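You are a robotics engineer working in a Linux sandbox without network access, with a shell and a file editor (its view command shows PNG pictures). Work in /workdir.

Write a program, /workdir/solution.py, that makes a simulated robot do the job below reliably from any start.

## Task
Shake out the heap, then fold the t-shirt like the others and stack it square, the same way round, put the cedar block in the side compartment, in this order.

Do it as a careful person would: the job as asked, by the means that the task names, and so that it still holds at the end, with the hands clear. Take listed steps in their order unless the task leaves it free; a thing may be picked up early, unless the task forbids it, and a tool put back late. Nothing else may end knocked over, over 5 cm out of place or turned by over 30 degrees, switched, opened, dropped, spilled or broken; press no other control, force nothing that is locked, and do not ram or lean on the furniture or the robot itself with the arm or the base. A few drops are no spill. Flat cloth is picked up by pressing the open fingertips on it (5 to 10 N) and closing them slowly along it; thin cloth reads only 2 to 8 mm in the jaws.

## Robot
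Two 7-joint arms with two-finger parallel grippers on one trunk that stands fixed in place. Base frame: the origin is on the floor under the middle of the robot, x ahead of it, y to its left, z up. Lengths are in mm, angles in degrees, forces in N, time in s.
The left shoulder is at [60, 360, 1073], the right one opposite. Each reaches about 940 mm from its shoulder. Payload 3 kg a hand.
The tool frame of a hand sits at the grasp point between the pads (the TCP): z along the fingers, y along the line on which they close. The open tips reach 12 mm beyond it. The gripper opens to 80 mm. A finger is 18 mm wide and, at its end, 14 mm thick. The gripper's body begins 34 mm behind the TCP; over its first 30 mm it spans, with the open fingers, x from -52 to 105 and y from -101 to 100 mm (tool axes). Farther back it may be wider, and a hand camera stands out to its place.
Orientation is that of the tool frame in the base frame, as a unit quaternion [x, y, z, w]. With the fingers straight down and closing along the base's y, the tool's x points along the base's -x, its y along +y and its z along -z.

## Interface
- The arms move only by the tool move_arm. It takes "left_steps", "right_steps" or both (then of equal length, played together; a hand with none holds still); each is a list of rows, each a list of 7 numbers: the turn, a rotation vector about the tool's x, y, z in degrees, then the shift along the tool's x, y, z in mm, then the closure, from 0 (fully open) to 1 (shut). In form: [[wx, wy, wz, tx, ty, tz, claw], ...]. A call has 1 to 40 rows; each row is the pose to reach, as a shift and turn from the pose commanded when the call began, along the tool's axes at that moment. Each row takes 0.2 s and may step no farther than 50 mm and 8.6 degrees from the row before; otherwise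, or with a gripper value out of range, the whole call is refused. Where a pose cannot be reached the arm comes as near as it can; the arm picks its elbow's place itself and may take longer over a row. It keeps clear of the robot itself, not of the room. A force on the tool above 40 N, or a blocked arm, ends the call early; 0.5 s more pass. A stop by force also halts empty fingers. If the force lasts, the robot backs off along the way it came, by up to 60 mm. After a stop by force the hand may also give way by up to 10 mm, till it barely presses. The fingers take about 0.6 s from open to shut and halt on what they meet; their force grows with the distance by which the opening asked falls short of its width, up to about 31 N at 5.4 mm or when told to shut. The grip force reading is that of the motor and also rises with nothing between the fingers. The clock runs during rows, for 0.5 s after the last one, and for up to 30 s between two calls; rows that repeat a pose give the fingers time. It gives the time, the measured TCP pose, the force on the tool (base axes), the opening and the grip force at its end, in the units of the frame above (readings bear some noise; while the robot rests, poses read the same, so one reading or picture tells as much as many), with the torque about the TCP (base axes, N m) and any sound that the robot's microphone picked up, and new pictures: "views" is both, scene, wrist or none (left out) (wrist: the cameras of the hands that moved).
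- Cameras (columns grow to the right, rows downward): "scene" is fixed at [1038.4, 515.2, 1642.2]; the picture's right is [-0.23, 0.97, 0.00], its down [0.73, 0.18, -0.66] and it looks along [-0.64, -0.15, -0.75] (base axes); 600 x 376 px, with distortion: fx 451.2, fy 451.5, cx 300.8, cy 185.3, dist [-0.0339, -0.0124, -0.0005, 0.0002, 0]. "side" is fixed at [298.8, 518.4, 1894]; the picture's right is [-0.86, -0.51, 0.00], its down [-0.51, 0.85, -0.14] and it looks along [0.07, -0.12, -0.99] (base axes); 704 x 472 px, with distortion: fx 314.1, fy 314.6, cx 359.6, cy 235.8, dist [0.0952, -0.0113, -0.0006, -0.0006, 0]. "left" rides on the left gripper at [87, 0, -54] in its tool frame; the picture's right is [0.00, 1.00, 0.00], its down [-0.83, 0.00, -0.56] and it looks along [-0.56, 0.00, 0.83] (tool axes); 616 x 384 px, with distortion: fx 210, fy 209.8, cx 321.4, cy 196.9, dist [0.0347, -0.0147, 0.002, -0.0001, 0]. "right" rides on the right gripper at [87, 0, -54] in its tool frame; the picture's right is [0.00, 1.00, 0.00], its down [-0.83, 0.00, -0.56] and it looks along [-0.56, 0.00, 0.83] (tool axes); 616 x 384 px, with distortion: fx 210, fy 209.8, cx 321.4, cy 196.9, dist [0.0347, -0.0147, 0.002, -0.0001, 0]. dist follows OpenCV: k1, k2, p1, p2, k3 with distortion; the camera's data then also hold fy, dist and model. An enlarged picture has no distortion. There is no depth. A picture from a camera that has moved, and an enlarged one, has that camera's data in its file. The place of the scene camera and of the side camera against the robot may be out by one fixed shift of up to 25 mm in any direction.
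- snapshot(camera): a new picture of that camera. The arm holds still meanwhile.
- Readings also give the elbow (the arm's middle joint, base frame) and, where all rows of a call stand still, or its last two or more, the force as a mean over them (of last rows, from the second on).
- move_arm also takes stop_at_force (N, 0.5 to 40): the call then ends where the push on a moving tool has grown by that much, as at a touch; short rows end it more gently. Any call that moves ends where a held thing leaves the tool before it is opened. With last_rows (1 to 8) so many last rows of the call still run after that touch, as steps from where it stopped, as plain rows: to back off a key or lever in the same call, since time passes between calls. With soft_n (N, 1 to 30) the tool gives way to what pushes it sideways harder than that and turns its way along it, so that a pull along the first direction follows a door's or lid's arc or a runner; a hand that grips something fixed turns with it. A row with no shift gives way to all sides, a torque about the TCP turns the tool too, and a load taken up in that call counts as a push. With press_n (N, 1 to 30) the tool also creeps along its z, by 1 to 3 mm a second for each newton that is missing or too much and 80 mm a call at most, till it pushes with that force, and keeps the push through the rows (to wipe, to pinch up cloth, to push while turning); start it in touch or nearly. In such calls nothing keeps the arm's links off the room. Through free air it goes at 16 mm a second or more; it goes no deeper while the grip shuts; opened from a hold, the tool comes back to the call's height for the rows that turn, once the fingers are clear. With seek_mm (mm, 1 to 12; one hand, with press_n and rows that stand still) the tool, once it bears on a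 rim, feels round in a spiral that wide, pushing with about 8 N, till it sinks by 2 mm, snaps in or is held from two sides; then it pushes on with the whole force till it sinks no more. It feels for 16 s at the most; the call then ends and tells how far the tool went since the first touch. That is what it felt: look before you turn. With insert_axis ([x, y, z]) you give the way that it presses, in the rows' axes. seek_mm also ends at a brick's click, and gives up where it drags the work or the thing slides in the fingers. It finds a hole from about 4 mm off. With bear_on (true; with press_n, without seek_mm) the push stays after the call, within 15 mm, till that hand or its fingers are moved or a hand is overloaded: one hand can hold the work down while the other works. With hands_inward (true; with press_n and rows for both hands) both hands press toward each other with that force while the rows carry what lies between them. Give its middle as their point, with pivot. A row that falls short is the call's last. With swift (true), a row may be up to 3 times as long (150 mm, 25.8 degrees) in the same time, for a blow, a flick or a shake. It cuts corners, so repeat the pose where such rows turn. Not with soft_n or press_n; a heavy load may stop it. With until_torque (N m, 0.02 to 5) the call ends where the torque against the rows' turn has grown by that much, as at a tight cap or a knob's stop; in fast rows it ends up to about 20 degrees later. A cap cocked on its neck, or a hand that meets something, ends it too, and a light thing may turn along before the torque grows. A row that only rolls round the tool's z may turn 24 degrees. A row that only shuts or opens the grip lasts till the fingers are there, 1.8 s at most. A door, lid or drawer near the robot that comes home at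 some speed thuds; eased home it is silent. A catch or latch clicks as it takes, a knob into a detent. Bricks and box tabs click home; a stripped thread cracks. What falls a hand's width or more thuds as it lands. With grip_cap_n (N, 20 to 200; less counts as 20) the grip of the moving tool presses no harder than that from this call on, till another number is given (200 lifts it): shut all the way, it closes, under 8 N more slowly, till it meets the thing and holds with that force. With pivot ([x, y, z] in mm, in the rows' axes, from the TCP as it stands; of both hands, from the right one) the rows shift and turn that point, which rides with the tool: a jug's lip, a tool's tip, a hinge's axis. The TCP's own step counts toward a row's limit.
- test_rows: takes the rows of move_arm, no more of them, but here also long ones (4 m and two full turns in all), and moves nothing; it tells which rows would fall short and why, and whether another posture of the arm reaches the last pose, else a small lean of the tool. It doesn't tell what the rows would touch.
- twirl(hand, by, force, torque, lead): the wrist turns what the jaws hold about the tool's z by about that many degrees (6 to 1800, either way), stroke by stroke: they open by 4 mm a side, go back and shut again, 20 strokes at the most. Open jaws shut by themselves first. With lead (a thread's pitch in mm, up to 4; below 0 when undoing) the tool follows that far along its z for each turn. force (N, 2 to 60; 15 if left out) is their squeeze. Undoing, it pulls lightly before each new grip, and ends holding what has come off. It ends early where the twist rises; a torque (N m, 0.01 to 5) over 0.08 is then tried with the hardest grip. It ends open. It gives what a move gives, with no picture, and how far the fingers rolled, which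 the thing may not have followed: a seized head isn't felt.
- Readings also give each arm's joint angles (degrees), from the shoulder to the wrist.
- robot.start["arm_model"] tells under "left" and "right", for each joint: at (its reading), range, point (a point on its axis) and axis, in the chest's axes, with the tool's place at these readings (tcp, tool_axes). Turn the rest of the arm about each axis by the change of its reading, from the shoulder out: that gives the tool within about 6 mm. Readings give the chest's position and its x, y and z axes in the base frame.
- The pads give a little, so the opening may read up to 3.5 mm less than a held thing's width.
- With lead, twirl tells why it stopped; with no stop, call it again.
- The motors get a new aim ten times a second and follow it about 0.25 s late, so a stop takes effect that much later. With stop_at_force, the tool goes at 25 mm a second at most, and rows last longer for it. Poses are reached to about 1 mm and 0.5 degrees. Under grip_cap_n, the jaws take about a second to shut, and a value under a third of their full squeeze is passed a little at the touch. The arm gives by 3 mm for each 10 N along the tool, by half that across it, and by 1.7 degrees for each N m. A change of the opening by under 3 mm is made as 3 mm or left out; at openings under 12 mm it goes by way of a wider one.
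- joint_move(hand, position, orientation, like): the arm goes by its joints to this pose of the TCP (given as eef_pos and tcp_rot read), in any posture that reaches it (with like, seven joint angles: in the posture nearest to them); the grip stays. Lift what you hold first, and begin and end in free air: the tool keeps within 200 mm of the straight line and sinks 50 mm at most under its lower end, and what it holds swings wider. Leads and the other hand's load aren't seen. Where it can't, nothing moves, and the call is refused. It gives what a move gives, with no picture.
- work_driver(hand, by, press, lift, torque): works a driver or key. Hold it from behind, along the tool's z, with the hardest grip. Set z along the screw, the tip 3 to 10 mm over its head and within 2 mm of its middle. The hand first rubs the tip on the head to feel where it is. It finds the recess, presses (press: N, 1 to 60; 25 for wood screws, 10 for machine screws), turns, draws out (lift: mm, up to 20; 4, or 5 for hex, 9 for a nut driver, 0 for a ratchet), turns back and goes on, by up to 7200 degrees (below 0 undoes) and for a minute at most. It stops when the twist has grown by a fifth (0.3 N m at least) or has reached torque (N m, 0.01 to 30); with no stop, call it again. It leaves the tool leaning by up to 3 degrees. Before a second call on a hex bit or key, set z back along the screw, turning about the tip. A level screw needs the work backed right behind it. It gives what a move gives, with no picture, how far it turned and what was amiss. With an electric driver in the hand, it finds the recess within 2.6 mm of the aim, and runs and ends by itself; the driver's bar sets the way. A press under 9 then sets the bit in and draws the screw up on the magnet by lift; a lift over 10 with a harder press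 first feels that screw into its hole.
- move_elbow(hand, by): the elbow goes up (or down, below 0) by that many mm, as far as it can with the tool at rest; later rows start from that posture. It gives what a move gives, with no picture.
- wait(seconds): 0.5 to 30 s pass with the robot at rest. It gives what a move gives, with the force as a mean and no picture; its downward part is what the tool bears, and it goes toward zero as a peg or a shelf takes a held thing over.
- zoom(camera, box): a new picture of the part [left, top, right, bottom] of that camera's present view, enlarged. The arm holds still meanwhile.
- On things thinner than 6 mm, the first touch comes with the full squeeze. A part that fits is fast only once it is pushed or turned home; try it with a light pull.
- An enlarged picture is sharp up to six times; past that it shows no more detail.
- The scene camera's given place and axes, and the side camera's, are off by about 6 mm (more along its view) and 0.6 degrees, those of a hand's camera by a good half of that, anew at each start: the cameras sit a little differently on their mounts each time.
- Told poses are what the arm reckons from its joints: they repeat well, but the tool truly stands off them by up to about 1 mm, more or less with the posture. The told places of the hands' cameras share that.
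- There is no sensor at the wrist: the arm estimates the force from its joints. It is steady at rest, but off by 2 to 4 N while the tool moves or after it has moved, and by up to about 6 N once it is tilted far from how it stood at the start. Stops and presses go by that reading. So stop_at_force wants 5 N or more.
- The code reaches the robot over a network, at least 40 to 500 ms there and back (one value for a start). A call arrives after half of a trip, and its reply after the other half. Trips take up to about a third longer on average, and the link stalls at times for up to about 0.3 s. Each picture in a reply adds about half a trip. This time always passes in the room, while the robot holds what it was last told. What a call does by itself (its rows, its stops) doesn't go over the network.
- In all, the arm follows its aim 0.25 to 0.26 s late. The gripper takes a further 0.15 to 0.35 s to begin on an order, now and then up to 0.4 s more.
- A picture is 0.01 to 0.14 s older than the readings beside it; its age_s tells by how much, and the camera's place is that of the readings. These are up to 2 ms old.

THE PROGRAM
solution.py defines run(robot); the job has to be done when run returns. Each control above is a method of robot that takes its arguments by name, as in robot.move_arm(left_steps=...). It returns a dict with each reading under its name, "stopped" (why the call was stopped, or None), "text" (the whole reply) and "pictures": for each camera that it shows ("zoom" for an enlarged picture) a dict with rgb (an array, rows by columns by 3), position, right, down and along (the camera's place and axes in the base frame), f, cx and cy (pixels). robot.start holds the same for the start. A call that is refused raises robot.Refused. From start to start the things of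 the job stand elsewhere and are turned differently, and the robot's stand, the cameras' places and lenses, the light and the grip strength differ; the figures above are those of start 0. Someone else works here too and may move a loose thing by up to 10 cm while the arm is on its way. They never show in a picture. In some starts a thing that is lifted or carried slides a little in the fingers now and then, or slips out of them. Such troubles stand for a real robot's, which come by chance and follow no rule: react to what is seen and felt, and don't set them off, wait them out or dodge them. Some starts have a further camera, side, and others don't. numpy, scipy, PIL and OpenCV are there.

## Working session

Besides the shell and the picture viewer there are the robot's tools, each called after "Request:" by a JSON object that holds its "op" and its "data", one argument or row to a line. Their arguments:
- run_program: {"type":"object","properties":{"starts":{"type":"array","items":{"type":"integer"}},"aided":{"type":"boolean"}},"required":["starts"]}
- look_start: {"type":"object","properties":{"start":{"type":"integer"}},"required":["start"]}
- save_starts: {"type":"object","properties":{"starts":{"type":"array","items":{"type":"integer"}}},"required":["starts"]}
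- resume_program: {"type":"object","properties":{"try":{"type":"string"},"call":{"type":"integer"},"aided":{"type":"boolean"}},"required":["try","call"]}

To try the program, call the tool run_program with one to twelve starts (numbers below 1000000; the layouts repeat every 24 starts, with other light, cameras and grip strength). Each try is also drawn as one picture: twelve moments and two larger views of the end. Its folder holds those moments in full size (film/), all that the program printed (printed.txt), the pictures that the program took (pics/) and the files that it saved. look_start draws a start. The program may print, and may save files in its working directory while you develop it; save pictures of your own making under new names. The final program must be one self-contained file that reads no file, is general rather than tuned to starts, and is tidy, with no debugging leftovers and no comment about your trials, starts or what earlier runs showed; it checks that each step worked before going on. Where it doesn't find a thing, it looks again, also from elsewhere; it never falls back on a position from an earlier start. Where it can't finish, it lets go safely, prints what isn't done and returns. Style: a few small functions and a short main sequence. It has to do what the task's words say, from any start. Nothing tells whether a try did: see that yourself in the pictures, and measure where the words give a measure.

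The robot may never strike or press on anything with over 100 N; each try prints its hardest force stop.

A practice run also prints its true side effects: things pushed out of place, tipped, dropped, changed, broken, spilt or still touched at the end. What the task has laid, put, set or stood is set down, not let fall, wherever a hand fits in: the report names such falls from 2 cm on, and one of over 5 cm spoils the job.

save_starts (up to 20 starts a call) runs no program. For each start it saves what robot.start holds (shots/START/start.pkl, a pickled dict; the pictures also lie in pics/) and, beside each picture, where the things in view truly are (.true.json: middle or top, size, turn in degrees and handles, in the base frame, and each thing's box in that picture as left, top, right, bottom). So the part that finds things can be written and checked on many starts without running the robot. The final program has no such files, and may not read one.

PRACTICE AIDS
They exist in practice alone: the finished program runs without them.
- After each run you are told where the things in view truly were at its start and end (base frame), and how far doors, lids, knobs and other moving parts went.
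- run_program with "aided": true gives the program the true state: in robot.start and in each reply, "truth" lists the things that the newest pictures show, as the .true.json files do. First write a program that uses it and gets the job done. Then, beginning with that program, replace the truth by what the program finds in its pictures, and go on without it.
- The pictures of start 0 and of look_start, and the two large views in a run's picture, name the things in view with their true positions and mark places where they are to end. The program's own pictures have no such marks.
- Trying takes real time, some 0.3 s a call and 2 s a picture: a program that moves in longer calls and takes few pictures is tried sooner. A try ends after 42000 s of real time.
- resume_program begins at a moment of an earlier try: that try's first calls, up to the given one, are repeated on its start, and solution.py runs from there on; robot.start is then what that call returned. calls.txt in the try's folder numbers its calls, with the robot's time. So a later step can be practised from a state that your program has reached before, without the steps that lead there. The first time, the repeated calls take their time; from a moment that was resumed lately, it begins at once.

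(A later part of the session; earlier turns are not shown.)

```bash
cd /workdir; for d in runs/023_start*; do echo "== $d"; grep -E "^(taut|flat|neck|strip|stack|collar|STACK|PRINT|HALT|CRASH|END)" $d/log.txt | cut -c1-170; done
```

```text
== runs/023_start192
taut 292 454
taut 292 469
taut 292 481
taut 292 489
taut 263 411
flat 0.46 [422.4 581.5  90. ]
PRINT Beginning the shirt again: the shirt does not lie flat.
taut 245 375
taut 245 380
taut 361 383
PRINT Beginning the shirt again: both hem corners came up together.
taut 318 443
taut 318 453
taut 318 456
taut 274 417
flat 0.66 [392.4 611.5 297. ]
PRINT Beginning the shirt again: the shirt does not lie flat.
HALT
== runs/023_start193
taut 407 510
taut 312 390
flat 0.79 [661.5 179.1  48. ]
PRINT Beginning the shirt again: the hem does not lie flat.
taut 413 510
taut 297 370
flat 0.88 [661.5 164.1  45. ]
neck [837.  288.8  42.9] [615.  -79.4] 219 [-196.6   79.2] [70.5]
taut 338 388
strip [631.3 131.6  23.2] neck [226.   -1.5] -2 [[-95, -93, -87, -84, -81, -78, -77], [89, 88, 86, 84, 81, 81, 81]]
stack [-124.3  -87.8] [116.7 106.3] [241. 194.] misfit 12 bulge 11 [[-81, -76, -80, -83, -76], [86, 86, 99, 104, 95]]
collar -2
STACK OK 380.2
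== runs/023_start194
taut 386 508
taut 301 388
flat 0.89 [738.8 181.4  84. ]
neck [732.3 393.4  87.8] [846.3 -31.1] 206 [-196.1   76.4] [42.3]
taut 318 369
strip [636.8  35.   10.4] neck [226.   -0.6] 0 [[0, 0, -75, -76, -77, -76, -73], [0, 0, 50, 76, 74, 76, 79]]
stack [-123.2 -103.9] [114.3  90.9] [237.5 194.8] misfit 9 bulge 14 [[-81, -87, -93, -101, -99], [77, 72, 76, 88, 85]]
collar -16
STACK OK 288.0
PRINT Beginning the shirt again: forced.
taut 388 502
taut 277 365
taut 277 368
flat 0.9 [758.8 181.4  84. ]
neck [800.6 389.6  83.9] [880.8 -32.6] 219 [-201.9   74.8] [63.3]
HALT
== runs/023_start195
taut 305 508
taut 296 389
flat 0.88 [365.8 614.9  96. ]
neck [338.8 826.6  96.9] [521.8 425.4] 179 [-204.    44.1] [41.6]
taut 326 379
strip [593.5 114.   40.6] neck [226.   -0.7] -6 [[0, 0, 0, -83, -81, -78, -72], [0, 0, 0, 83, 77, 77, 80]]
PRINT Beginning the shirt again: the fingers caught no cloth.
taut 360 508
taut 308 394
flat 0.88 [370.8 594.9  99. ]
neck [296.8 789.1 105.6] [536.8 431.4] 177 [-206.6   37.8] [41.5]
taut 310 399
strip [586.6 111.2  41.8] neck [226.    2.2] -8 [[0, 0, 0, -79, -85, -83, -79], [0, 0, 0, 79, 75, 72, 73]]
HALT
== runs/023_start196
taut 393 509
taut 309 391
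flat 0.84 [707.3 168.4  90. ]
neck [679.  380.9  92.6] [844.8 -19.6] 218 [-219.5   78.5] [80.8]
taut 342 390
strip [653.9  36.7  20.2] neck [226.3   7.1] -3 [[-73, -77, -82, -84, -85, -83, -80], [-45, 75, 89, 84, 80, 78, 78]]
stack [-115.8  -81. ] [118.  105.9] [233.8 186.9] misfit 14 bulge 11 [[-67, -66, -69, -77, -74], [97, 98, 100, 104, 99]]
collar 22
STACK OK 301.0
PRINT Beginning the shirt again: forced.
taut 370 505
taut 274 350
taut 274 361
taut 274 367
flat 0.8 [717.3 168.4  21. ]
PRINT Beginning the shirt again: the shirt lies the wrong way round.
HALT
== runs/023_start197
taut 366 498
taut 276 370
flat 0.86 [714.  204.8  81. ]
neck [754.2 420.8  81.4] [824.  -14.2] 218 [-213.9   75. ] [58.5]
taut 353 391
strip [651.   88.5  14. ] neck [226.    1.6] -1 [[0, -75, -80, -81, -82, -80, -77], [0, 80, 83, 81, 77, 77, 80]]
stack [-124.7  -97.9] [114.2 100.1] [238.9 198. ] misfit 10 bulge 10 [[-83, -81, -91, -95, -94], [75, 78, 90, 97, 97]]
collar -1
STACK OK 260.0
PRINT Beginning the shirt again: forced.
taut 355 469
taut 355 479
taut 355 491
taut 271 356
taut 271 362
flat 0.91 [697.8 213.6  87. ]
neck [705.1 433.1  88.5] [828.8   2.6] 219 [-194.3   76.4] [63.3]
taut 324 368
strip [650.4  84.3  15.5] neck [226.   -0.9] -1 [[-60, -83, -84, -84, -76, -77, -72], [-44, 78, 87, 84, 81, 83, 84]]
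HALT
== runs/023_start200
taut 360 509
taut 305 394
flat 0.86 [540.7 447.9  87. ]
neck [545.  662.9  87.6] [655.2 242.9] 208 [-209.6   83.1] [42.7]
taut 339 392
strip [ 513.9 -223.    68. ] neck [226.   1.] -6 [[-82, -85, -84, -88, -86, -85, -76], [80, 84, 87, 88, 87, 84, 86]]
stack [-116.7  -89.1] [113.1 113.6] [229.8 202.8] misfit 19 bulge 14 [[-72, -73, -78, -87, -61], [99, 96, 106, 112, 96]]
collar 11
STACK OK 282.0
PRINT Beginning the shirt again: forced.
taut 398 510
taut 295 385
flat 0.79 [585.7 442.9  75. ]
PRINT Beginning the shirt again: the hem does not lie flat.
HALT
== runs/023_start203
taut 387 508
taut 306 396
flat 0.79 [698.5 -64.6  96. ]
PRINT Beginning the shirt again: the collar does not show.
taut 385 485
taut 270 373
flat 0.74 [663.5 -24.6 285. ]
PRINT Beginning the shirt again: the shirt does not lie flat.
taut 350 509
taut 298 399
flat 0.81 [708.5 -94.6 198. ]
PRINT Beginning the shirt again: the collar does not show.
taut 430 509
HALT
== runs/023_start204
taut 343 452
taut 343 470
taut 343 477
taut 291 397
flat 0.73 [696.  -84.4  72. ]
PRINT Beginning the shirt again: the shirt does not lie flat.
taut 336 462
taut 336 469
taut 273 373
flat 0.85 [696.  -79.4  84. ]
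PRINT Beginning the shirt again: the shirt lies the wrong way round.
taut 347 485
taut 347 504
taut 301 428
flat 0.64 [691.  -34.4  99. ]
PRINT Beginning the shirt again: the shirt does not lie flat.
HALT
== runs/023_start205
taut 368 509
taut 314 399
flat 0.89 [547.5 474.5  84. ]
neck [576.3 688.2  84. ] [658. 260.] 220 [-208.3   87.2] [43.]
taut 344 389
strip [ 510.1 -207.5   67.4] neck [226.    0.1] 1 [[-83, -84, -84, -81, -80, -79, -77], [77, 86, 83, 81, 79, 80, 81]]
stack [-117.6  -73.5] [112.5  97.2] [230.1 170.7] misfit 21 bulge 8 [[-70, -69, -70, -64, -59], [89, 89, 95, 95, 88]]
collar 8
STACK OK 266.5
PRINT Beginning the shirt again: forced.
taut 358 483
taut 358 504
taut 287 399
flat 0.77 [557.5 449.5  78. ]
PRINT Beginning the shirt again: the shirt does not lie flat.
HALT
== runs/023_start206
taut 423 510
taut 320 391
flat 0.9 [687.1 195.   81. ]
neck [723.3 413.   81.9] [794.6 -19. ] 219 [-204.9   78.9] [81.1]
PRINT Beginning the shirt again: the shirt slipped from the fingers.
taut 290 381
PRINT Beginning the shirt again: the shirt slipped from the fingers.
taut 290 392
taut 290 404
taut 290 423
taut 290 427
taut 380 405
PRINT Beginning the shirt again: both hem corners came up together.
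taut 333 393
taut 333 412
taut 333 422
taut 333 425
taut 380 399
PRINT Beginning the shirt again: both hem corners came up together.
taut 376 508
HALT
== runs/023_start207
taut 372 509
taut 300 377
flat 0.85 [683.9 109.6  81. ]
PRINT Beginning the shirt again: the hem does not lie flat.
taut 387 509
taut 297 382
flat 0.84 [698.9 119.6  78. ]
neck [682.9 326.9  82.8] [786.4 -90.9] 219 [-189.8   89.5] [71.9]
taut 292 349
taut 292 390
strip [670.6  45.3  37.3] neck [226.2   5.6] -8 [[-79, -83, -85, -88, -88, -89, -91], [93, 94, 92, 88, 86, 87, 86]]
stack [-118.5  -82.7] [118.1 111.5] [236.6 194.2] misfit 17 bulge 13 [[-66, -68, -72, -78, -68], [102, 101, 105, 109, 97]]
collar 13
STACK OK 386.4
```

```bash
cd /workdir; cat tmp/v3.py; cat tmp/hp.py; cat tmp/tp.py; cat tmp/sc2.py; cat tmp/tr.py
```

```text
from lib import *
run=sys.argv[1]; key=sys.argv[2]; W=int(sys.argv[3]); cols=int(sys.argv[4])
lv,half={'flat':(6,330),'strip':(12,260),'stack':(60,170),'tip':(8,260)}[key.split()[0]]
ims=[]
for name,pic,t,l in shots(run,key,1,[int(a) for a in sys.argv[5:]] or None):
    plan=Plan(pic,pic['position']+pic['along']*((pic['position'][2]-TABLE-lv)/-pic['along'][2]),700,4); c=plan.xy[largest(plan.yellow,3)].mean(0)
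    v=View(pic,above(c,lv),half,W,name)
    if t:
        for k,q in enumerate(t['own_corners']): cv2.putText(v.im,'HHSS'[k]+str(k),tuple(int(a) for a in v.px(q)),0,.4,(255,0,0),1)
        v.truth(t)
    if key.startswith('tip'):
        q=[float(a) for a in re.search(r'\[(.*?)\]',l)[1].split()]; v.dot(q,(0,0,255),6); v.text(l[:9])
    if key=='flat': v.text(l[:9])
    ims.append(cv2.resize(v.im,(W,W)))
while len(ims)%cols: ims.append(0*ims[0])
cv2.imwrite('tmp/a.png',np.vstack([np.hstack(ims[i:i+cols]) for i in range(0,len(ims),cols)])); print(len(ims))
# the hem pinch of fold_sides, close up
from lib import *
def hands(l): return {h:(np.array(p.split(),float),float(o),np.array(j.split(),float)) for h,p,o,j in re.findall(r'([LR])\[(.*?)\].*? o([\d.]+) j\[(.*?)\]',l)}
ims=[];W=300
for run in sys.argv[2:]:
  for d in sorted(glob.glob(f'runs/{run}_start*')):
    n=int(d.split('start')[1]); L=open(d+'/log.txt').read().split('\n')
    for i,l in enumerate(L):
      if l.startswith('neck'):
        f=max(j for j in range(i) if L[j].startswith('flat')); z=[int(m[1]) for x in L[:f] if (m:=re.match(r'  #(\d+) zoom',x))][-1]
        pic=pickle.load(open(glob.glob(f'{d}/{z:03d}_*.pkl')[0],'rb'))['pictures']['zoom']; H=sys.argv[1]
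        g=next((x for x in L[i:i+14] if len(hands(x))==2 and hands(x)[H][1]<15),None)
        if not g: continue
        p,o,j=hands(g)[H]; h={'L':'left','R':'right'}[H]; s=np.array([*p[:2],azimuth(h,p)+SIDE[h]*j[6]])
        v=View(pic,above(p,6),110,W,f'{n}/{z} o{o}')
        for sg in(1,-1): v.line(places(s,[(-9,20*sg),(9,20*sg),(9,34*sg),(-9,34*sg)]),(0,0,255),True)
        ims.append(cv2.resize(v.im,(W,W)))
while len(ims)%6: ims.append(0*ims[0])
cv2.imwrite('tmp/a.png',np.vstack([np.hstack(ims[i:i+6]) for i in range(0,len(ims),6)]))
from lib import *
# first tip pinch close-ups with the finger places
ims=[]
for spec in sys.argv[1:]:
    run,n=spec.split(':')[:2]; k=int((spec.split(':')+[0])[2]); d=f'runs/{run}_start{n}'; L=open(d+'/log.txt').read().splitlines()
    i=[i for i,l in enumerate(L) if l.startswith('tip')][k]
    z=[int(m[1]) for l in L[:i] if (m:=re.match(r'  #(\d+) (zoom|snapshot)',l))][-1]
    r=pickle.load(open(glob.glob(f'{d}/{z:03d}_*.pkl')[0],'rb')); pic=list(r['pictures'].values())[0]
    t=next((t for t in r.get('truth') or [] if t['name']=='yellow t-shirt'),None)
    q=np.array([float(a) for a in re.search(r'\[(.*?)\]',L[i])[1].split()])
    g=next(l for l in L[i:] if re.search(r' o(\d|1\d)\.\d ',l) and (' R[' if 'right' in L[i] else ' L[') in l)
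    m=re.search(r'([LR])\[(.*?)\].* o([\d.]+) j\[(.*?)\]',g); p=np.array(m[2].split(),float); h={'L':'left','R':'right'}[m[1]]
    yaw=azimuth(h,p)+SIDE[h]*float(m[4].split()[6])
    v=View(pic,above(q,8),110,400,spec+' o'+m[3]+' '+next((l for l in L[i:] if l.startswith('taut')),''))
    s=np.array([*q,yaw])
    for sg in(1,-1): v.line(places(s,[(-9,20*sg),(9,20*sg),(9,34*sg),(-9,34*sg)]),(0,0,255),True)
    if t:
        for k,c in enumerate(t['own_corners']): cv2.putText(v.im,'HHSS'[k]+str(k)+f' {c[2]-780:.0f}',tuple(int(a) for a in v.px(c)),0,.4,(255,0,0),1)
        v.truth(t)
    ims.append(cv2.resize(v.im,(400,400)))
while len(ims)%4: ims.append(0*ims[0])
cv2.imwrite('tmp/a.png',np.vstack([np.hstack(ims[i:i+4]) for i in range(0,len(ims),4)]))
# scene crops by call number: sc2.py run cols half start:call,call ...
from sc import *
def scenes(run,n):
    L=open(f'runs/{run}_start{n}/log.txt').read().split('\n'); fs=sorted(glob.glob(f'runs/{run}_start{n}/pics/*_scene.png'))[1:]
    cs=[(int(re.match(r'  #(\d+)',l)[1]),l) for l in L if re.match(r'  #\d+ move_arm None',l)]
    return {c:(f,l) for (c,l),f in zip(cs,fs)}
if __name__=='__main__':
    run=sys.argv[1]; ims=[]; cols=int(sys.argv[2]); half=int(sys.argv[3]); w=1900//cols
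    for a in sys.argv[4:]:
        n,cs=a.split(':'); S=scenes(run,n)
        for c in cs.split(','):
            f,l=S[int(c)]; im=crop(f,half=half,w=w); cv2.putText(im,'#'+c,(3,34),0,.6,(0,255,255),1); ims.append(im)
    while len(ims)%cols: ims.append(0*ims[0])
    cv2.imwrite('tmp/a.png',np.vstack([np.hstack(ims[i:i+cols]) for i in range(0,len(ims),cols)]))
# compact truth trace: tr.py run start from to
import sys,re
run,n,a,b=sys.argv[1],sys.argv[2],int(sys.argv[3]),int(sys.argv[4]); cur=0; T=''
for l in open(f'/workdir/runs/{run}_start{n}/log.txt'):
    m=re.match(r'  #(\d+) ',l)
    if m: cur=int(m[1])
    if not a<=cur<=b: continue
    if m and re.match(r'  #\d+ (move_arm|zoom)',l):
        v=re.findall(r'-?\d+\.?\d*',l.split(' ',4)[4] if 'None' not in l else l.split('None')[1])
        if len(v)>=15:
            v=[int(float(x)) for x in v]; T=' '.join(f'{k}({v[3*i]},{v[3*i+1]},{v[3*i+2]-780})' for i,k in enumerate(('H0','H1','S2','S3','N')))
            if 'zoom' in l: print(f'#{cur} zoom',T); T=''
    elif m and (T or ' 8 ' in l[:32] or 'stopped' in l or 'short' in l):
        hs=re.findall(r'([LR])\[\s*(-?\d+)\s+(-?\d+)\s+(-?\d+)\].*? o([\d.]+)',l)
        if not re.search(r'\) 8 ',l) or not T: print(f'#{cur}',' '.join(f'{h}({x},{y},{int(z)-780})o{o}' for h,x,y,z,o in hs),'|',T,(l[l.index('stopped'):][:60].strip() if 'stopped' in l else ''))
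        T=''
    elif not m and not l.startswith(('PRINT','site','blocks','band','elbow')): print(l[:80].rstrip())
```

```bash
cd /workdir; python3 tmp/v3.py 023 flat 320 6 | tail -2
```

```text
30
```

View /workdir/tmp/a.png

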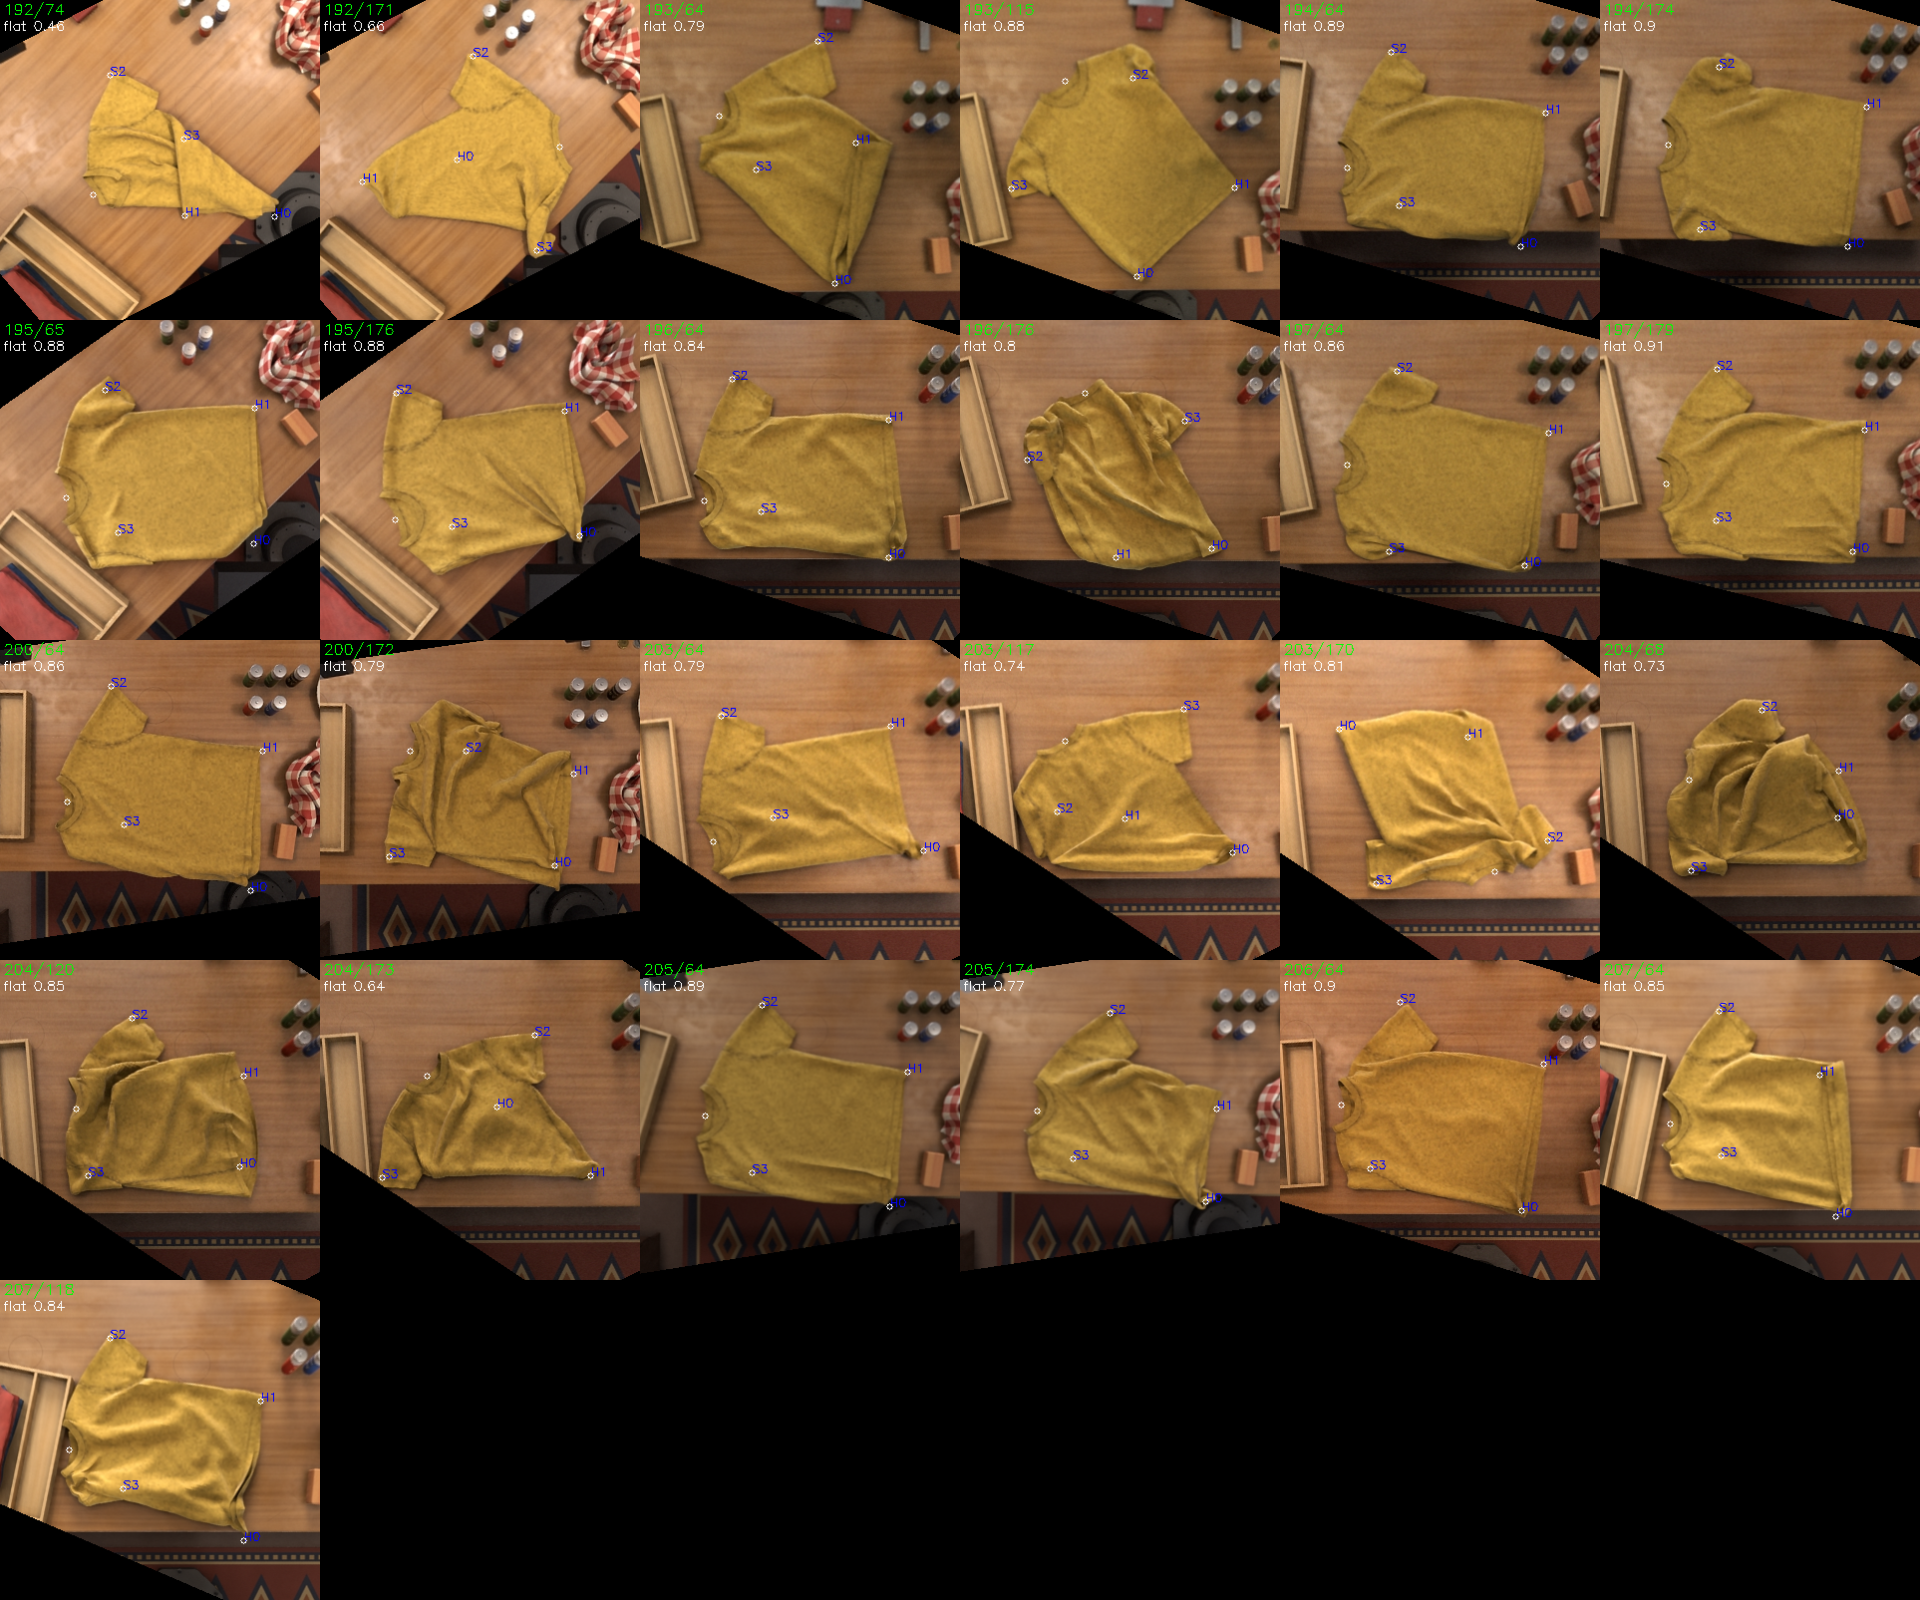

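```bash
cd /workdir; for n in 192 204; do echo "=== $n"; python3 tmp/tr.py 023 $n 12 200 | cut -c1-190; done
```

```text
=== 192
#14 zoom H0(751,103,1) H1(817,93,1) S2(859,88,5) S3(668,107,1) N(857,41,1)
tray 0.122 [ 87.2 881.6 321. ]
bench [ 87.2 881.6 321. ] [ 60.6 894.1 413.1] [782.5 119. ] [516.  278.5  40. ]
#16 zoom H0(751,103,1) H1(817,93,1) S2(859,88,5) S3(668,107,1) N(857,41,1)
run-up 20 150 13
#21 L(770,112,569)o8.5 | H0(755,127,327) H1(797,113,330) S2(830,123,514) S3(723,68,422) N(876,85,510) 
#23 L(422,169,231)o8.5 | H0(370,199,0) H1(399,179,-5) S2(461,190,157) S3(329,137,105) N(499,150,130) 
#24 L(906,68,55)o8.5 | H0(677,74,18) H1(691,43,4) S2(973,69,11) S3(786,25,1) N(962,44,6) 
#29 zoom H0(677,75,17) H1(691,43,4) S2(971,74,1) S3(787,22,1) N(961,44,2)
tip right [715.2 132.2] 32 [0.]
#32 R(718,134,19)o7.0 |  
run-up 0 100 10
#33 R(719,133,564)o4.3 | H0(693,103,509) H1(683,187,411) S2(715,166,170) S3(675,176,320) N(786,105,207) 
#35 R(682,246,475)o4.1 | H0(656,219,418) H1(659,298,318) S2(690,267,77) S3(644,287,227) N(748,208,115) 
#36 R(867,-143,212)o4.1 | H0(825,-188,185) H1(843,-54,48) S2(769,78,1) S3(792,-106,-5) N(847,-32,2) 
#38 zoom H0(824,-188,185) H1(843,-55,50) S2(769,78,1) S3(792,-106,-5) N(847,-32,2)
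tip left [791.3  75.5] 32 [0.]
#41 L(793,74,16)o3.4 |  
#42 L(785,105,423)o3.4 R(878,-173,429)o4.1 | H0(846,-216,389) H1(833,-36,350) S2(768,111,404) S3(881,-156,165) N(798,45,236) 
#43 L(504,756,427)o3.4 R(446,472,432)o4.0 | H0(405,472,377) H1(481,618,339) S2(490,773,413) S3(446,469,166) N(496,698,219) 
#44 L(525,838,428)o3.4 R(431,395,430)o4.1 | H0(382,376,387) H1(458,529,292) S2(512,856,414) S3(473,474,176) N(523,709,245) stopped in row 5 (right hand): the force on the tool changed
taut 292 454
#46 L(527,848,430)o3.4 R(428,389,429)o4.1 |  stopped in row 2 (right hand): the force on the tool changed
taut 292 469
#48 L(528,853,431)o3.4 R(428,382,430)o4.1 |  stopped in row 1 (left hand): the force on the tool changed
taut 292 481
#50 L(530,856,430)o3.4 R(427,379,430)o4.0 |  stopped in row 1 (right hand): the force on the tool changed
taut 292 489
#53 L(624,830,123)o3.4 R(529,364,126)o4.0 | H0(480,339,87) H1(535,515,7) S2(611,848,109) S3(447,480,1) N(558,704,2) 
#57 zoom H0(471,351,90) H1(504,439,17) S2(666,569,29) S3(415,418,1) N(567,622,2)
tip left [567.4 607. ] 32 [0.]
#60 L(569,607,15)o0.0 |  
#64 L(569,612,465)o2.3 R(528,355,468)o4.0 | H0(477,352,422) H1(509,481,354) S2(576,668,230) S3(529,509,250) N(577,616,452) 
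#65 L(483,696,470)o2.3 R(452,434,471)o3.8 | H0(404,434,422) H1(429,561,360) S2(471,738,233) S3(449,592,254) N(490,700,458) 
#66 L(492,769,469)o2.3 R(442,361,469)o4.0 | H0(392,350,424) H1(429,555,443) S2(504,717,234) S3(476,574,329) N(500,773,457) stopped in row 4 (left hand): the force on the tool changed
taut 263 411
#69 L(328,782,23)o2.3 R(284,391,21)o3.8 | H0(229,378,-19) H1(276,581,4) S2(570,723,5) S3(433,580,1) N(336,786,10) 
#74 zoom H0(274,387,-68) H1(276,572,9) S2(567,726,3) S3(435,573,1) N(320,761,3)
flat 0.46 [422.4 581.5  90. ]
AGAIN the shirt does not lie flat ['  File "solution.py", line 1167, in stack_sh
#76 zoom H0(274,387,-68) H1(276,572,9) S2(567,726,3) S3(435,573,1) N(320,761,3)
tip left [551.2 718.1] 32 [0.]
#80 L(552,718,15)o3.4 |  
run-up 20 150 13
#81 L(555,719,565)o3.4 | H0(569,659,67) H1(479,640,232) S2(571,730,559) S3(526,701,103) N(577,767,341) 
#83 L(420,169,470)o3.4 | H0(421,162,-29) H1(335,197,131) S2(438,163,463) S3(410,209,5) N(483,209,251) 
#84 L(907,70,55)o3.4 | H0(621,95,-109) H1(724,23,2) S2(924,64,63) S3(594,90,-66) N(798,99,7) 
#89 zoom H0(621,95,-109) H1(724,23,2) S2(945,49,9) S3(594,90,-66) N(799,99,8)
tip right [613.7 114.9] 32 [0.5]
#92 R(615,114,18)o8.5 |  
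run-up 0 100 10
#93 R(615,115,566)o5.2 | H0(571,117,363) H1(621,193,237) S2(719,151,200) S3(577,135,452) N(667,160,351) 
#95 R(681,246,474)o5.2 | H0(660,237,265) H1(722,342,154) S2(794,249,116) S3(642,270,369) N(745,290,270) 
#96 R(868,-143,213)o5.2 | H0(794,-136,24) H1(834,34,2) S2(904,19,17) S3(818,-132,102) N(899,-59,24) 
#98 zoom H0(796,-139,23) H1(834,34,2) S2(904,19,17) S3(820,-136,100) N(899,-59,24)
tip left [842.6  22.2] 32 [27.]
#101 L(849,19,17)o3.4 |  
#102 L(844,59,422)o3.2 R(874,-185,429)o5.0 | H0(787,-151,246) H1(836,63,404) S2(878,-26,100) S3(817,-157,334) N(907,-11,303) 
#103 L(491,713,429)o3.2 R(441,474,433)o5.0 | H0(378,532,241) H1(479,725,418) S2(443,615,103) S3(393,515,339) N(508,623,286) 
#104 L(513,790,428)o3.2 R(432,424,430)o5.0 | H0(431,567,282) H1(501,802,417) S2(501,648,136) S3(397,503,353) N(516,605,324) stopped in row 4 (left hand): the force on the tool changed
taut 245 375
#106 L(518,805,431)o3.2 R(439,433,432)o5.0 | H0(445,580,288) H1(506,817,419) S2(511,661,141) S3(406,507,349) N(521,613,323) stopped in row 1 (right hand): the force on the tool changed
taut 245 380
#110 L(488,744,470)o3.2 R(446,386,469)o5.0 | H0(434,520,314) H1(475,754,459) S2(493,611,168) S3(401,452,382) N(510,561,345) 
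#111 L(491,754,469)o3.2 R(444,374,469)o5.0 |  stopped in row 2 (left hand): the force on the tool changed
taut 361 383
#114 L(325,768,22)o3.2 R(287,401,24)o5.0 | H0(378,534,1) H1(312,779,11) S2(602,617,1) S3(281,456,1) N(441,571,7) 
AGAIN both hem corners came up together ['  File "solution.py", line 1166, in st
#119 zoom H0(378,571,2) H1(325,795,2) S2(608,618,1) S3(253,540,1) N(452,598,6)
tip left [404.1 722.4] 32 [0.]
#122 L(405,724,15)o3.4 |  
run-up 20 150 13
#123 L(404,722,567)o3.4 | H0(411,667,275) H1(408,742,458) S2(404,745,319) S3(336,753,293) N(437,706,432) 
#125 L(422,168,470)o3.4 | H0(391,144,171) H1(446,171,362) S2(456,154,223) S3(379,240,153) N(408,115,323) 
#126 L(906,68,57)o3.4 | H0(818,75,1) H1(936,84,41) S2(967,87,1) S3(766,185,11) N(900,12,1) 
#131 zoom H0(817,76,2) H1(940,91,46) S2(967,88,1) S3(766,185,11) N(900,12,2)
tip right [720.7 132.5] 32 [0.]
#134 R(724,134,16)o4.1 |  
run-up 0 100 10
#135 R(725,133,565)o4.0 | H0(754,80,301) H1(717,190,133) S2(709,146,126) S3(722,170,549) N(804,142,336) 
#137 R(682,246,474)o4.0 | H0(699,168,214) H1(702,264,37) S2(663,224,34) S3(673,283,459) N(761,228,246) 
#138 R(866,-142,210)o4.0 | H0(757,-99,-41) H1(784,134,2) S2(718,96,1) S3(867,-103,175) N(842,-83,2) 
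#140 zoom H0(757,-99,-41) H1(784,134,2) S2(718,96,1) S3(867,-102,175) N(842,-83,2)
tip left [733.7  89.9] 32 [0.]
#143 L(735,89,17)o3.4 |  
#144 L(724,110,425)o3.2 R(880,-165,430)o4.0 | H0(745,-18,256) H1(728,160,295) S2(710,117,410) S3(879,-123,406) N(836,-18,252) 
#145 L(514,774,429)o3.1 R(447,464,433)o4.0 | H0(458,672,250) H1(556,813,294) S2(509,789,416) S3(501,468,397) N(518,613,252) 
#146 L(526,835,429)o3.1 R(432,402,431)o4.0 | H0(446,647,359) H1(552,773,259) S2(520,850,415) S3(484,398,389) N(486,618,310) stopped in row 4 (right hand): the force on the tool changed
taut 318 443
#148 L(526,839,430)o3.1 R(431,396,429)o4.0 |  stopped in row 1 (right hand): the force on the tool changed
taut 318 453
#150 L(526,841,430)o3.1 R(431,395,430)o4.0 |  stopped in row 1 (right hand): the force on the tool changed
taut 318 456
#153 L(621,814,125)o3.1 R(531,382,126)o4.0 | H0(414,434,2) H1(453,738,2) S2(615,828,111) S3(573,370,79) N(581,597,9) 
#157 zoom H0(370,431,2) H1(497,713,2) S2(637,665,4) S3(566,364,74) N(573,530,5)
tip left [470.1 634.8] 32 [0.]
#160 L(472,636,15)o3.2 |  
#161 L(472,642,466)o3.2 R(533,375,470)o3.8 | H0(468,530,264) H1(446,666,435) S2(527,648,126) S3(568,378,420) N(546,548,334) 
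#162 L(484,701,470)o3.2 R(451,428,470)o3.8 | H0(424,601,268) H1(470,738,439) S2(532,687,124) S3(477,430,414) N(517,583,330) 
#163 L(494,772,470)o3.2 R(442,358,469)o3.8 | H0(427,609,324) H1(499,814,424) S2(503,636,158) S3(457,374,415) N(496,429,306) stopped in row 4 (right hand): the force on the tool changed
taut 274 417
#166 L(326,784,22)o3.2 R(283,386,22)o3.8 | H0(412,617,2) H1(376,824,2) S2(625,608,7) S3(310,396,1) N(449,419,4) 
#171 zoom H0(416,640,2) H1(370,836,2) S2(630,606,7) S3(228,475,0) N(443,427,3)
flat 0.66 [392.4 611.5 297. ]
AGAIN the shirt does not lie flat ['  File "solution.py", line 1167, in stack_sh
#173 zoom H0(416,640,2) H1(370,836,2) S2(630,606,7) S3(228,475,0) N(443,427,3)
tip left [335.9 446.8] 32 [0.]
#177 L(335,447,16)o3.8 |  
run-up 20 150 13
#178 L(335,449,567)o3.6 | H0(293,438,187) H1(373,538,107) S2(350,439,223) S3(296,454,443) N(399,460,476) 
#180 L(423,168,469)o3.6 | H0(382,186,88) H1(484,236,5) S2(431,166,122) S3(400,197,344) N(479,142,376) 
#181 L(905,68,55)o3.6 | H0(687,125,11) H1(626,128,2) S2(806,133,1) S3(916,85,12) N(982,46,28) 
#186 zoom H0(687,125,11) H1(626,128,2) S2(806,133,1) S3(916,85,14) N(982,44,24)
tip right [637.1 122. ] 32 [0.]
#189 R(639,122,16)o4.0 |  
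run-up 0 100 10
HALT
=== 204
#14 zoom H0(604,-695,1) H1(646,-747,1) S2(673,-779,5) S3(547,-636,1) N(640,-813,1)
tray 0.146 [693.3 334.8 274.5]
bench [693.3 334.8 274.5] [682.6 363.2 366.3] [ 621.4 -714.1] [ 572. -397.    0.
#16 zoom H0(604,-695,1) H1(646,-747,1) S2(673,-779,5) S3(547,-636,1) N(640,-813,1)
run-up -60 150 6
#21 R(623,-699,570)o12.2 | H0(608,-644,342) H1(674,-745,486) S2(701,-747,525) S3(555,-672,467) N(671,-792,492) 
#23 R(789,172,230)o11.4 | H0(736,167,2) H1(759,139,3) S2(824,242,192) S3(755,131,95) N(893,155,168) 
#24 R(690,-260,33)o11.8 | H0(616,-56,10) H1(650,-89,3) S2(725,-176,17) S3(621,-211,1) N(753,-179,2) 
#28 zoom H0(609,-65,9) H1(648,-91,2) S2(735,-192,3) S3(629,-236,1) N(775,-217,1)
tip right [623.2 -81.5] 32 [0.]
#31 R(625,-82,22)o1.9 |  
run-up 40 150 11
#32 R(626,-82,566)o1.9 | H0(648,-45,439) H1(669,-41,371) S2(686,-140,140) S3(567,-124,172) N(630,-157,148) 
#34 R(557,154,475)o1.9 | H0(573,199,351) H1(586,207,284) S2(622,118,48) S3(513,94,82) N(578,86,58) 
#35 R(686,-283,212)o1.9 | H0(691,-221,100) H1(710,-180,46) S2(726,-71,1) S3(588,-91,1) N(654,-77,2) 
#37 zoom H0(690,-222,99) H1(711,-180,46) S2(726,-71,1) S3(588,-91,1) N(654,-77,2)
tip left [635.5   7.9] 32 [0.]
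#38 L(636,8,155)o39.9 |  
#39 L(635,8,24)o39.9 |  
#40 L(636,6,16)o8.4 |  
#41 L(634,30,425)o4.9 R(690,-307,430)o1.9 | H0(723,-234,326) H1(727,-187,271) S2(666,21,289) S3(600,-34,214) N(637,-12,353) 
#42 L(715,70,431)o4.9 R(650,-267,430)o1.9 | H0(710,-208,328) H1(731,-167,272) S2(740,54,292) S3(658,20,221) N(702,28,359) 
#43 L(726,123,430)o4.9 R(639,-320,430)o1.9 |  stopped in row 2 (right hand): the force on the tool changed
taut 343 452
#45 L(727,132,431)o4.9 R(637,-329,430)o1.9 |  stopped in row 1 (right hand): the force on the tool changed
taut 343 470
#47 L(728,136,430)o4.9 R(636,-333,430)o1.9 |  stopped in row 1 (left hand): the force on the tool changed
taut 343 477
#50 L(824,111,124)o4.9 R(737,-346,125)o1.9 | H0(790,-246,67) H1(757,-191,18) S2(831,-2,1) S3(728,-28,1) N(807,35,56) 
#54 zoom H0(759,-309,13) H1(734,-237,2) S2(826,-56,1) S3(695,-86,1) N(784,-31,11)
tip left [701.8 -69.2] 32 [0.]
#57 L(704,-70,14)o4.2 |  
#58 L(703,-63,464)o4.2 R(738,-353,470)o1.9 | H0(784,-320,350) H1(776,-307,275) S2(728,-156,88) S3(711,-76,444) N(685,-62,280) 
#59 L(723,67,470)o4.2 R(739,-223,471)o1.9 | H0(780,-196,347) H1(781,-189,275) S2(766,-35,83) S3(728,57,447) N(716,59,278) 
#60 L(720,119,470)o4.2 R(742,-278,470)o1.9 |  stopped in row 2 (right hand): the force on the tool changed
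taut 291 397
#63 L(558,106,22)o4.2 R(578,-279,22)o1.9 | H0(665,-217,13) H1(762,-220,2) S2(887,-62,1) S3(562,96,1) N(743,88,2) 
#68 zoom H0(664,-219,8) H1(762,-220,2) S2(887,-62,1) S3(555,84,1) N(743,89,2)
flat 0.73 [696.  -84.4  72. ]
AGAIN the shirt does not lie flat ['  File "solution.py", line 1167, in stack_sh
#70 zoom H0(664,-219,8) H1(762,-220,2) S2(887,-62,1) S3(555,84,1) N(743,89,2)
tip left [813.9  66.8] 32 [0.6]
#73 L(816,66,15)o7.2 |  
run-up 0 150 15
#74 L(815,64,564)o2.7 | H0(856,55,135) H1(851,29,179) S2(863,-34,450) S3(796,148,269) N(852,75,472) 
#76 L(628,264,469)o2.7 | H0(591,272,47) H1(633,285,81) S2(715,231,329) S3(584,352,188) N(639,288,376) 
#77 L(628,-236,30)o2.7 | H0(618,36,2) H1(636,-12,9) S2(630,-297,1) S3(594,-73,38) N(627,-214,13) 
#80 L(709,372,365)o79.4 |  
#82 zoom H0(618,36,2) H1(636,-12,8) S2(630,-298,1) S3(594,-72,37) N(625,-213,21)
tip right [594.9  64. ] 32 [0.]
#85 R(598,66,16)o6.8 |  
run-up 40 150 11
#86 R(599,60,563)o3.0 | H0(595,82,508) H1(591,85,345) S2(650,52,115) S3(528,15,197) N(564,39,146) 
#88 R(558,154,475)o3.0 | H0(556,175,421) H1(549,165,258) S2(620,114,30) S3(499,86,110) N(531,103,61) 
#89 R(684,-281,208)o3.0 | H0(663,-263,163) H1(642,-175,34) S2(693,-16,1) S3(572,-165,1) N(623,-23,12) 
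#91 zoom H0(663,-263,163) H1(642,-175,34) S2(693,-16,1) S3(572,-165,1) N(623,-23,12)
tip left [629.9   3.8] 32 [0.]
#94 L(631,2,18)o6.8 |  
#95 L(627,24,425)o6.5 R(688,-305,430)o3.0 | H0(668,-279,393) H1(643,-133,326) S2(655,46,228) S3(550,-75,223) N(623,9,381) 
#96 L(715,67,430)o6.5 R(650,-263,429)o3.0 | H0(643,-230,394) H1(673,-84,329) S2(746,78,232) S3(611,3,225) N(706,55,386) 
#97 L(726,128,430)o6.5 R(637,-325,430)o3.0 |  stopped in row 2 (right hand): the force on the tool changed
taut 336 462
#99 L(727,132,430)o6.8 R(638,-329,430)o3.0 |  stopped in row 1 (right hand): the force on the tool changed
taut 336 469
#102 L(825,107,126)o6.5 R(736,-341,125)o3.0 | H0(756,-302,84) H1(723,-192,2) S2(772,21,1) S3(713,-56,1) N(796,56,91) 
#106 zoom H0(750,-326,72) H1(705,-231,2) S2(760,-20,1) S3(703,-114,1) N(764,-18,33)
tip left [708.2 -80.4] 32 [0.]
#109 L(710,-82,16)o7.6 |  
#110 L(710,-77,465)o4.6 R(737,-348,469)o3.0 | H0(761,-339,412) H1(791,-338,246) S2(731,-114,96) S3(727,-100,436) N(697,-84,305) 
#111 L(724,58,470)o4.6 R(738,-214,471)o3.0 | H0(764,-204,413) H1(797,-206,248) S2(759,14,95) S3(736,39,436) N(713,48,307) 
#112 L(721,107,470)o4.6 R(740,-265,472)o3.0 |  stopped in row 2 (right hand): the force on the tool changed
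taut 273 373
#115 L(560,93,24)o4.6 R(576,-269,23)o3.0 | H0(608,-253,4) H1(792,-243,2) S2(904,-13,1) S3(577,79,1) N(717,101,5) 
#120 zoom H0(597,-236,4) H1(785,-243,3) S2(904,-13,1) S3(578,77,1) N(718,102,7)
flat 0.85 [696.  -79.4  84. ]
#121 zoom H0(597,-236,4) H1(785,-243,3) S2(904,-13,1) S3(578,77,1) N(718,102,7)
AGAIN the shirt lies the wrong way round ['  File "solution.py", line 1167, in s
#124 zoom H0(597,-236,4) H1(785,-243,3) S2(904,-13,1) S3(578,77,1) N(718,102,7)
tip right [581.7 103.4] 32 [0.]
#127 R(583,104,17)o3.0 |  
run-up -60 150 6
#128 R(584,102,566)o3.0 | H0(554,80,218) H1(603,83,114) S2(622,127,195) S3(560,125,500) N(629,169,429) 
#130 R(785,172,469)o3.0 | H0(743,177,117) H1(811,148,12) S2(816,193,107) S3(769,203,393) N(850,183,337) 
#131 R(689,-260,31)o3.0 | H0(635,-149,1) H1(732,-4,10) S2(688,-49,7) S3(666,-254,14) N(698,-246,12) 
#135 zoom H0(635,-149,1) H1(732,-4,10) S2(688,-49,7) S3(665,-252,26) N(697,-247,21)
tip right [692.2 -16.1] 32 [0.]
#138 R(694,-17,15)o2.3 |  
run-up 40 150 11
#139 R(697,-17,564)o2.3 | H0(703,44,301) H1(713,8,560) S2(753,-64,219) S3(648,-93,88) N(765,39,152) 
#141 R(558,154,475)o2.3 | H0(560,210,211) H1(573,181,469) S2(621,103,131) S3(530,53,2) N(619,192,59) 
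#142 R(687,-283,212)o2.3 | H0(703,-131,42) H1(703,-255,202) S2(717,-160,1) S3(554,-64,1) N(728,-24,2) 
#144 zoom H0(703,-131,43) H1(703,-256,202) S2(717,-160,1) S3(554,-64,1) N(728,-24,2)
tip left [696.9  16.3] 32 [0.]
#147 L(699,14,14)o7.2 |  
#148 L(700,37,424)o3.8 R(686,-308,430)o2.3 | H0(710,-103,309) H1(702,-281,423) S2(730,-95,167) S3(624,-10,294) N(717,16,376) 
#150 L(729,140,430)o3.8 R(636,-336,431)o2.3 |  stopped in row 2 (right hand): the force on the tool changed
taut 347 485
taut 347 504
#155 L(828,125,126)o3.8 R(734,-360,126)o2.3 | H0(652,-160,2) H1(745,-338,127) S2(755,-104,1) S3(745,66,8) N(831,66,82) 
#159 zoom H0(618,-205,2) H1(741,-342,116) S2(740,-171,1) S3(739,-1,6) N(800,-100,27)
tip left [726.6 -69.8] 32 [0.]
#162 L(730,-71,14)o3.8 |  
#163 L(729,-64,463)o3.8 R(735,-367,469)o2.3 | H0(660,-202,268) H1(742,-349,463) S2(778,-255,141) S3(697,-72,408) N(740,-67,236) 
#164 L(723,71,471)o3.8 R(740,-231,471)o2.3 | H0(674,-68,266) H1(746,-213,464) S2(766,-121,141) S3(690,66,412) N(731,73,239) 
taut 301 428
#168 L(558,119,21)o3.8 R(578,-293,22)o2.3 | H0(710,-83,3) H1(584,-279,20) S2(857,-162,9) S3(560,145,1) N(773,61,2) 
#173 zoom H0(709,-84,3) H1(567,-278,18) S2(857,-162,9) S3(562,152,1) N(772,59,2)
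flat 0.64 [691.  -34.4  99. ]
AGAIN the shirt does not lie flat ['  File "solution.py", line 1167, in stack_sh
#175 zoom H0(709,-84,3) H1(567,-278,18) S2(857,-162,9) S3(562,152,1) N(772,59,2)
tip left [795.   26.6] 32 [0.]
#178 L(797,24,15)o3.0 |  
run-up 0 150 15
#179 L(796,22,563)o3.0 | H0(756,31,123) H1(807,-37,152) S2(776,-32,381) S3(802,61,284) N(806,37,528) 
#181 L(629,266,469)o3.0 | H0(568,299,46) H1(567,216,72) S2(655,255,263) S3(616,303,198) N(630,283,439) 
#182 L(628,-235,30)o3.0 | H0(588,47,14) H1(560,-12,2) S2(667,-313,2) S3(672,-137,14) N(626,-241,12) 
HALT
```

```bash
cd /workdir; python3 tmp/v3.py 023 tip 320 6 192 203 204 | tail -2
```

```text
42
```

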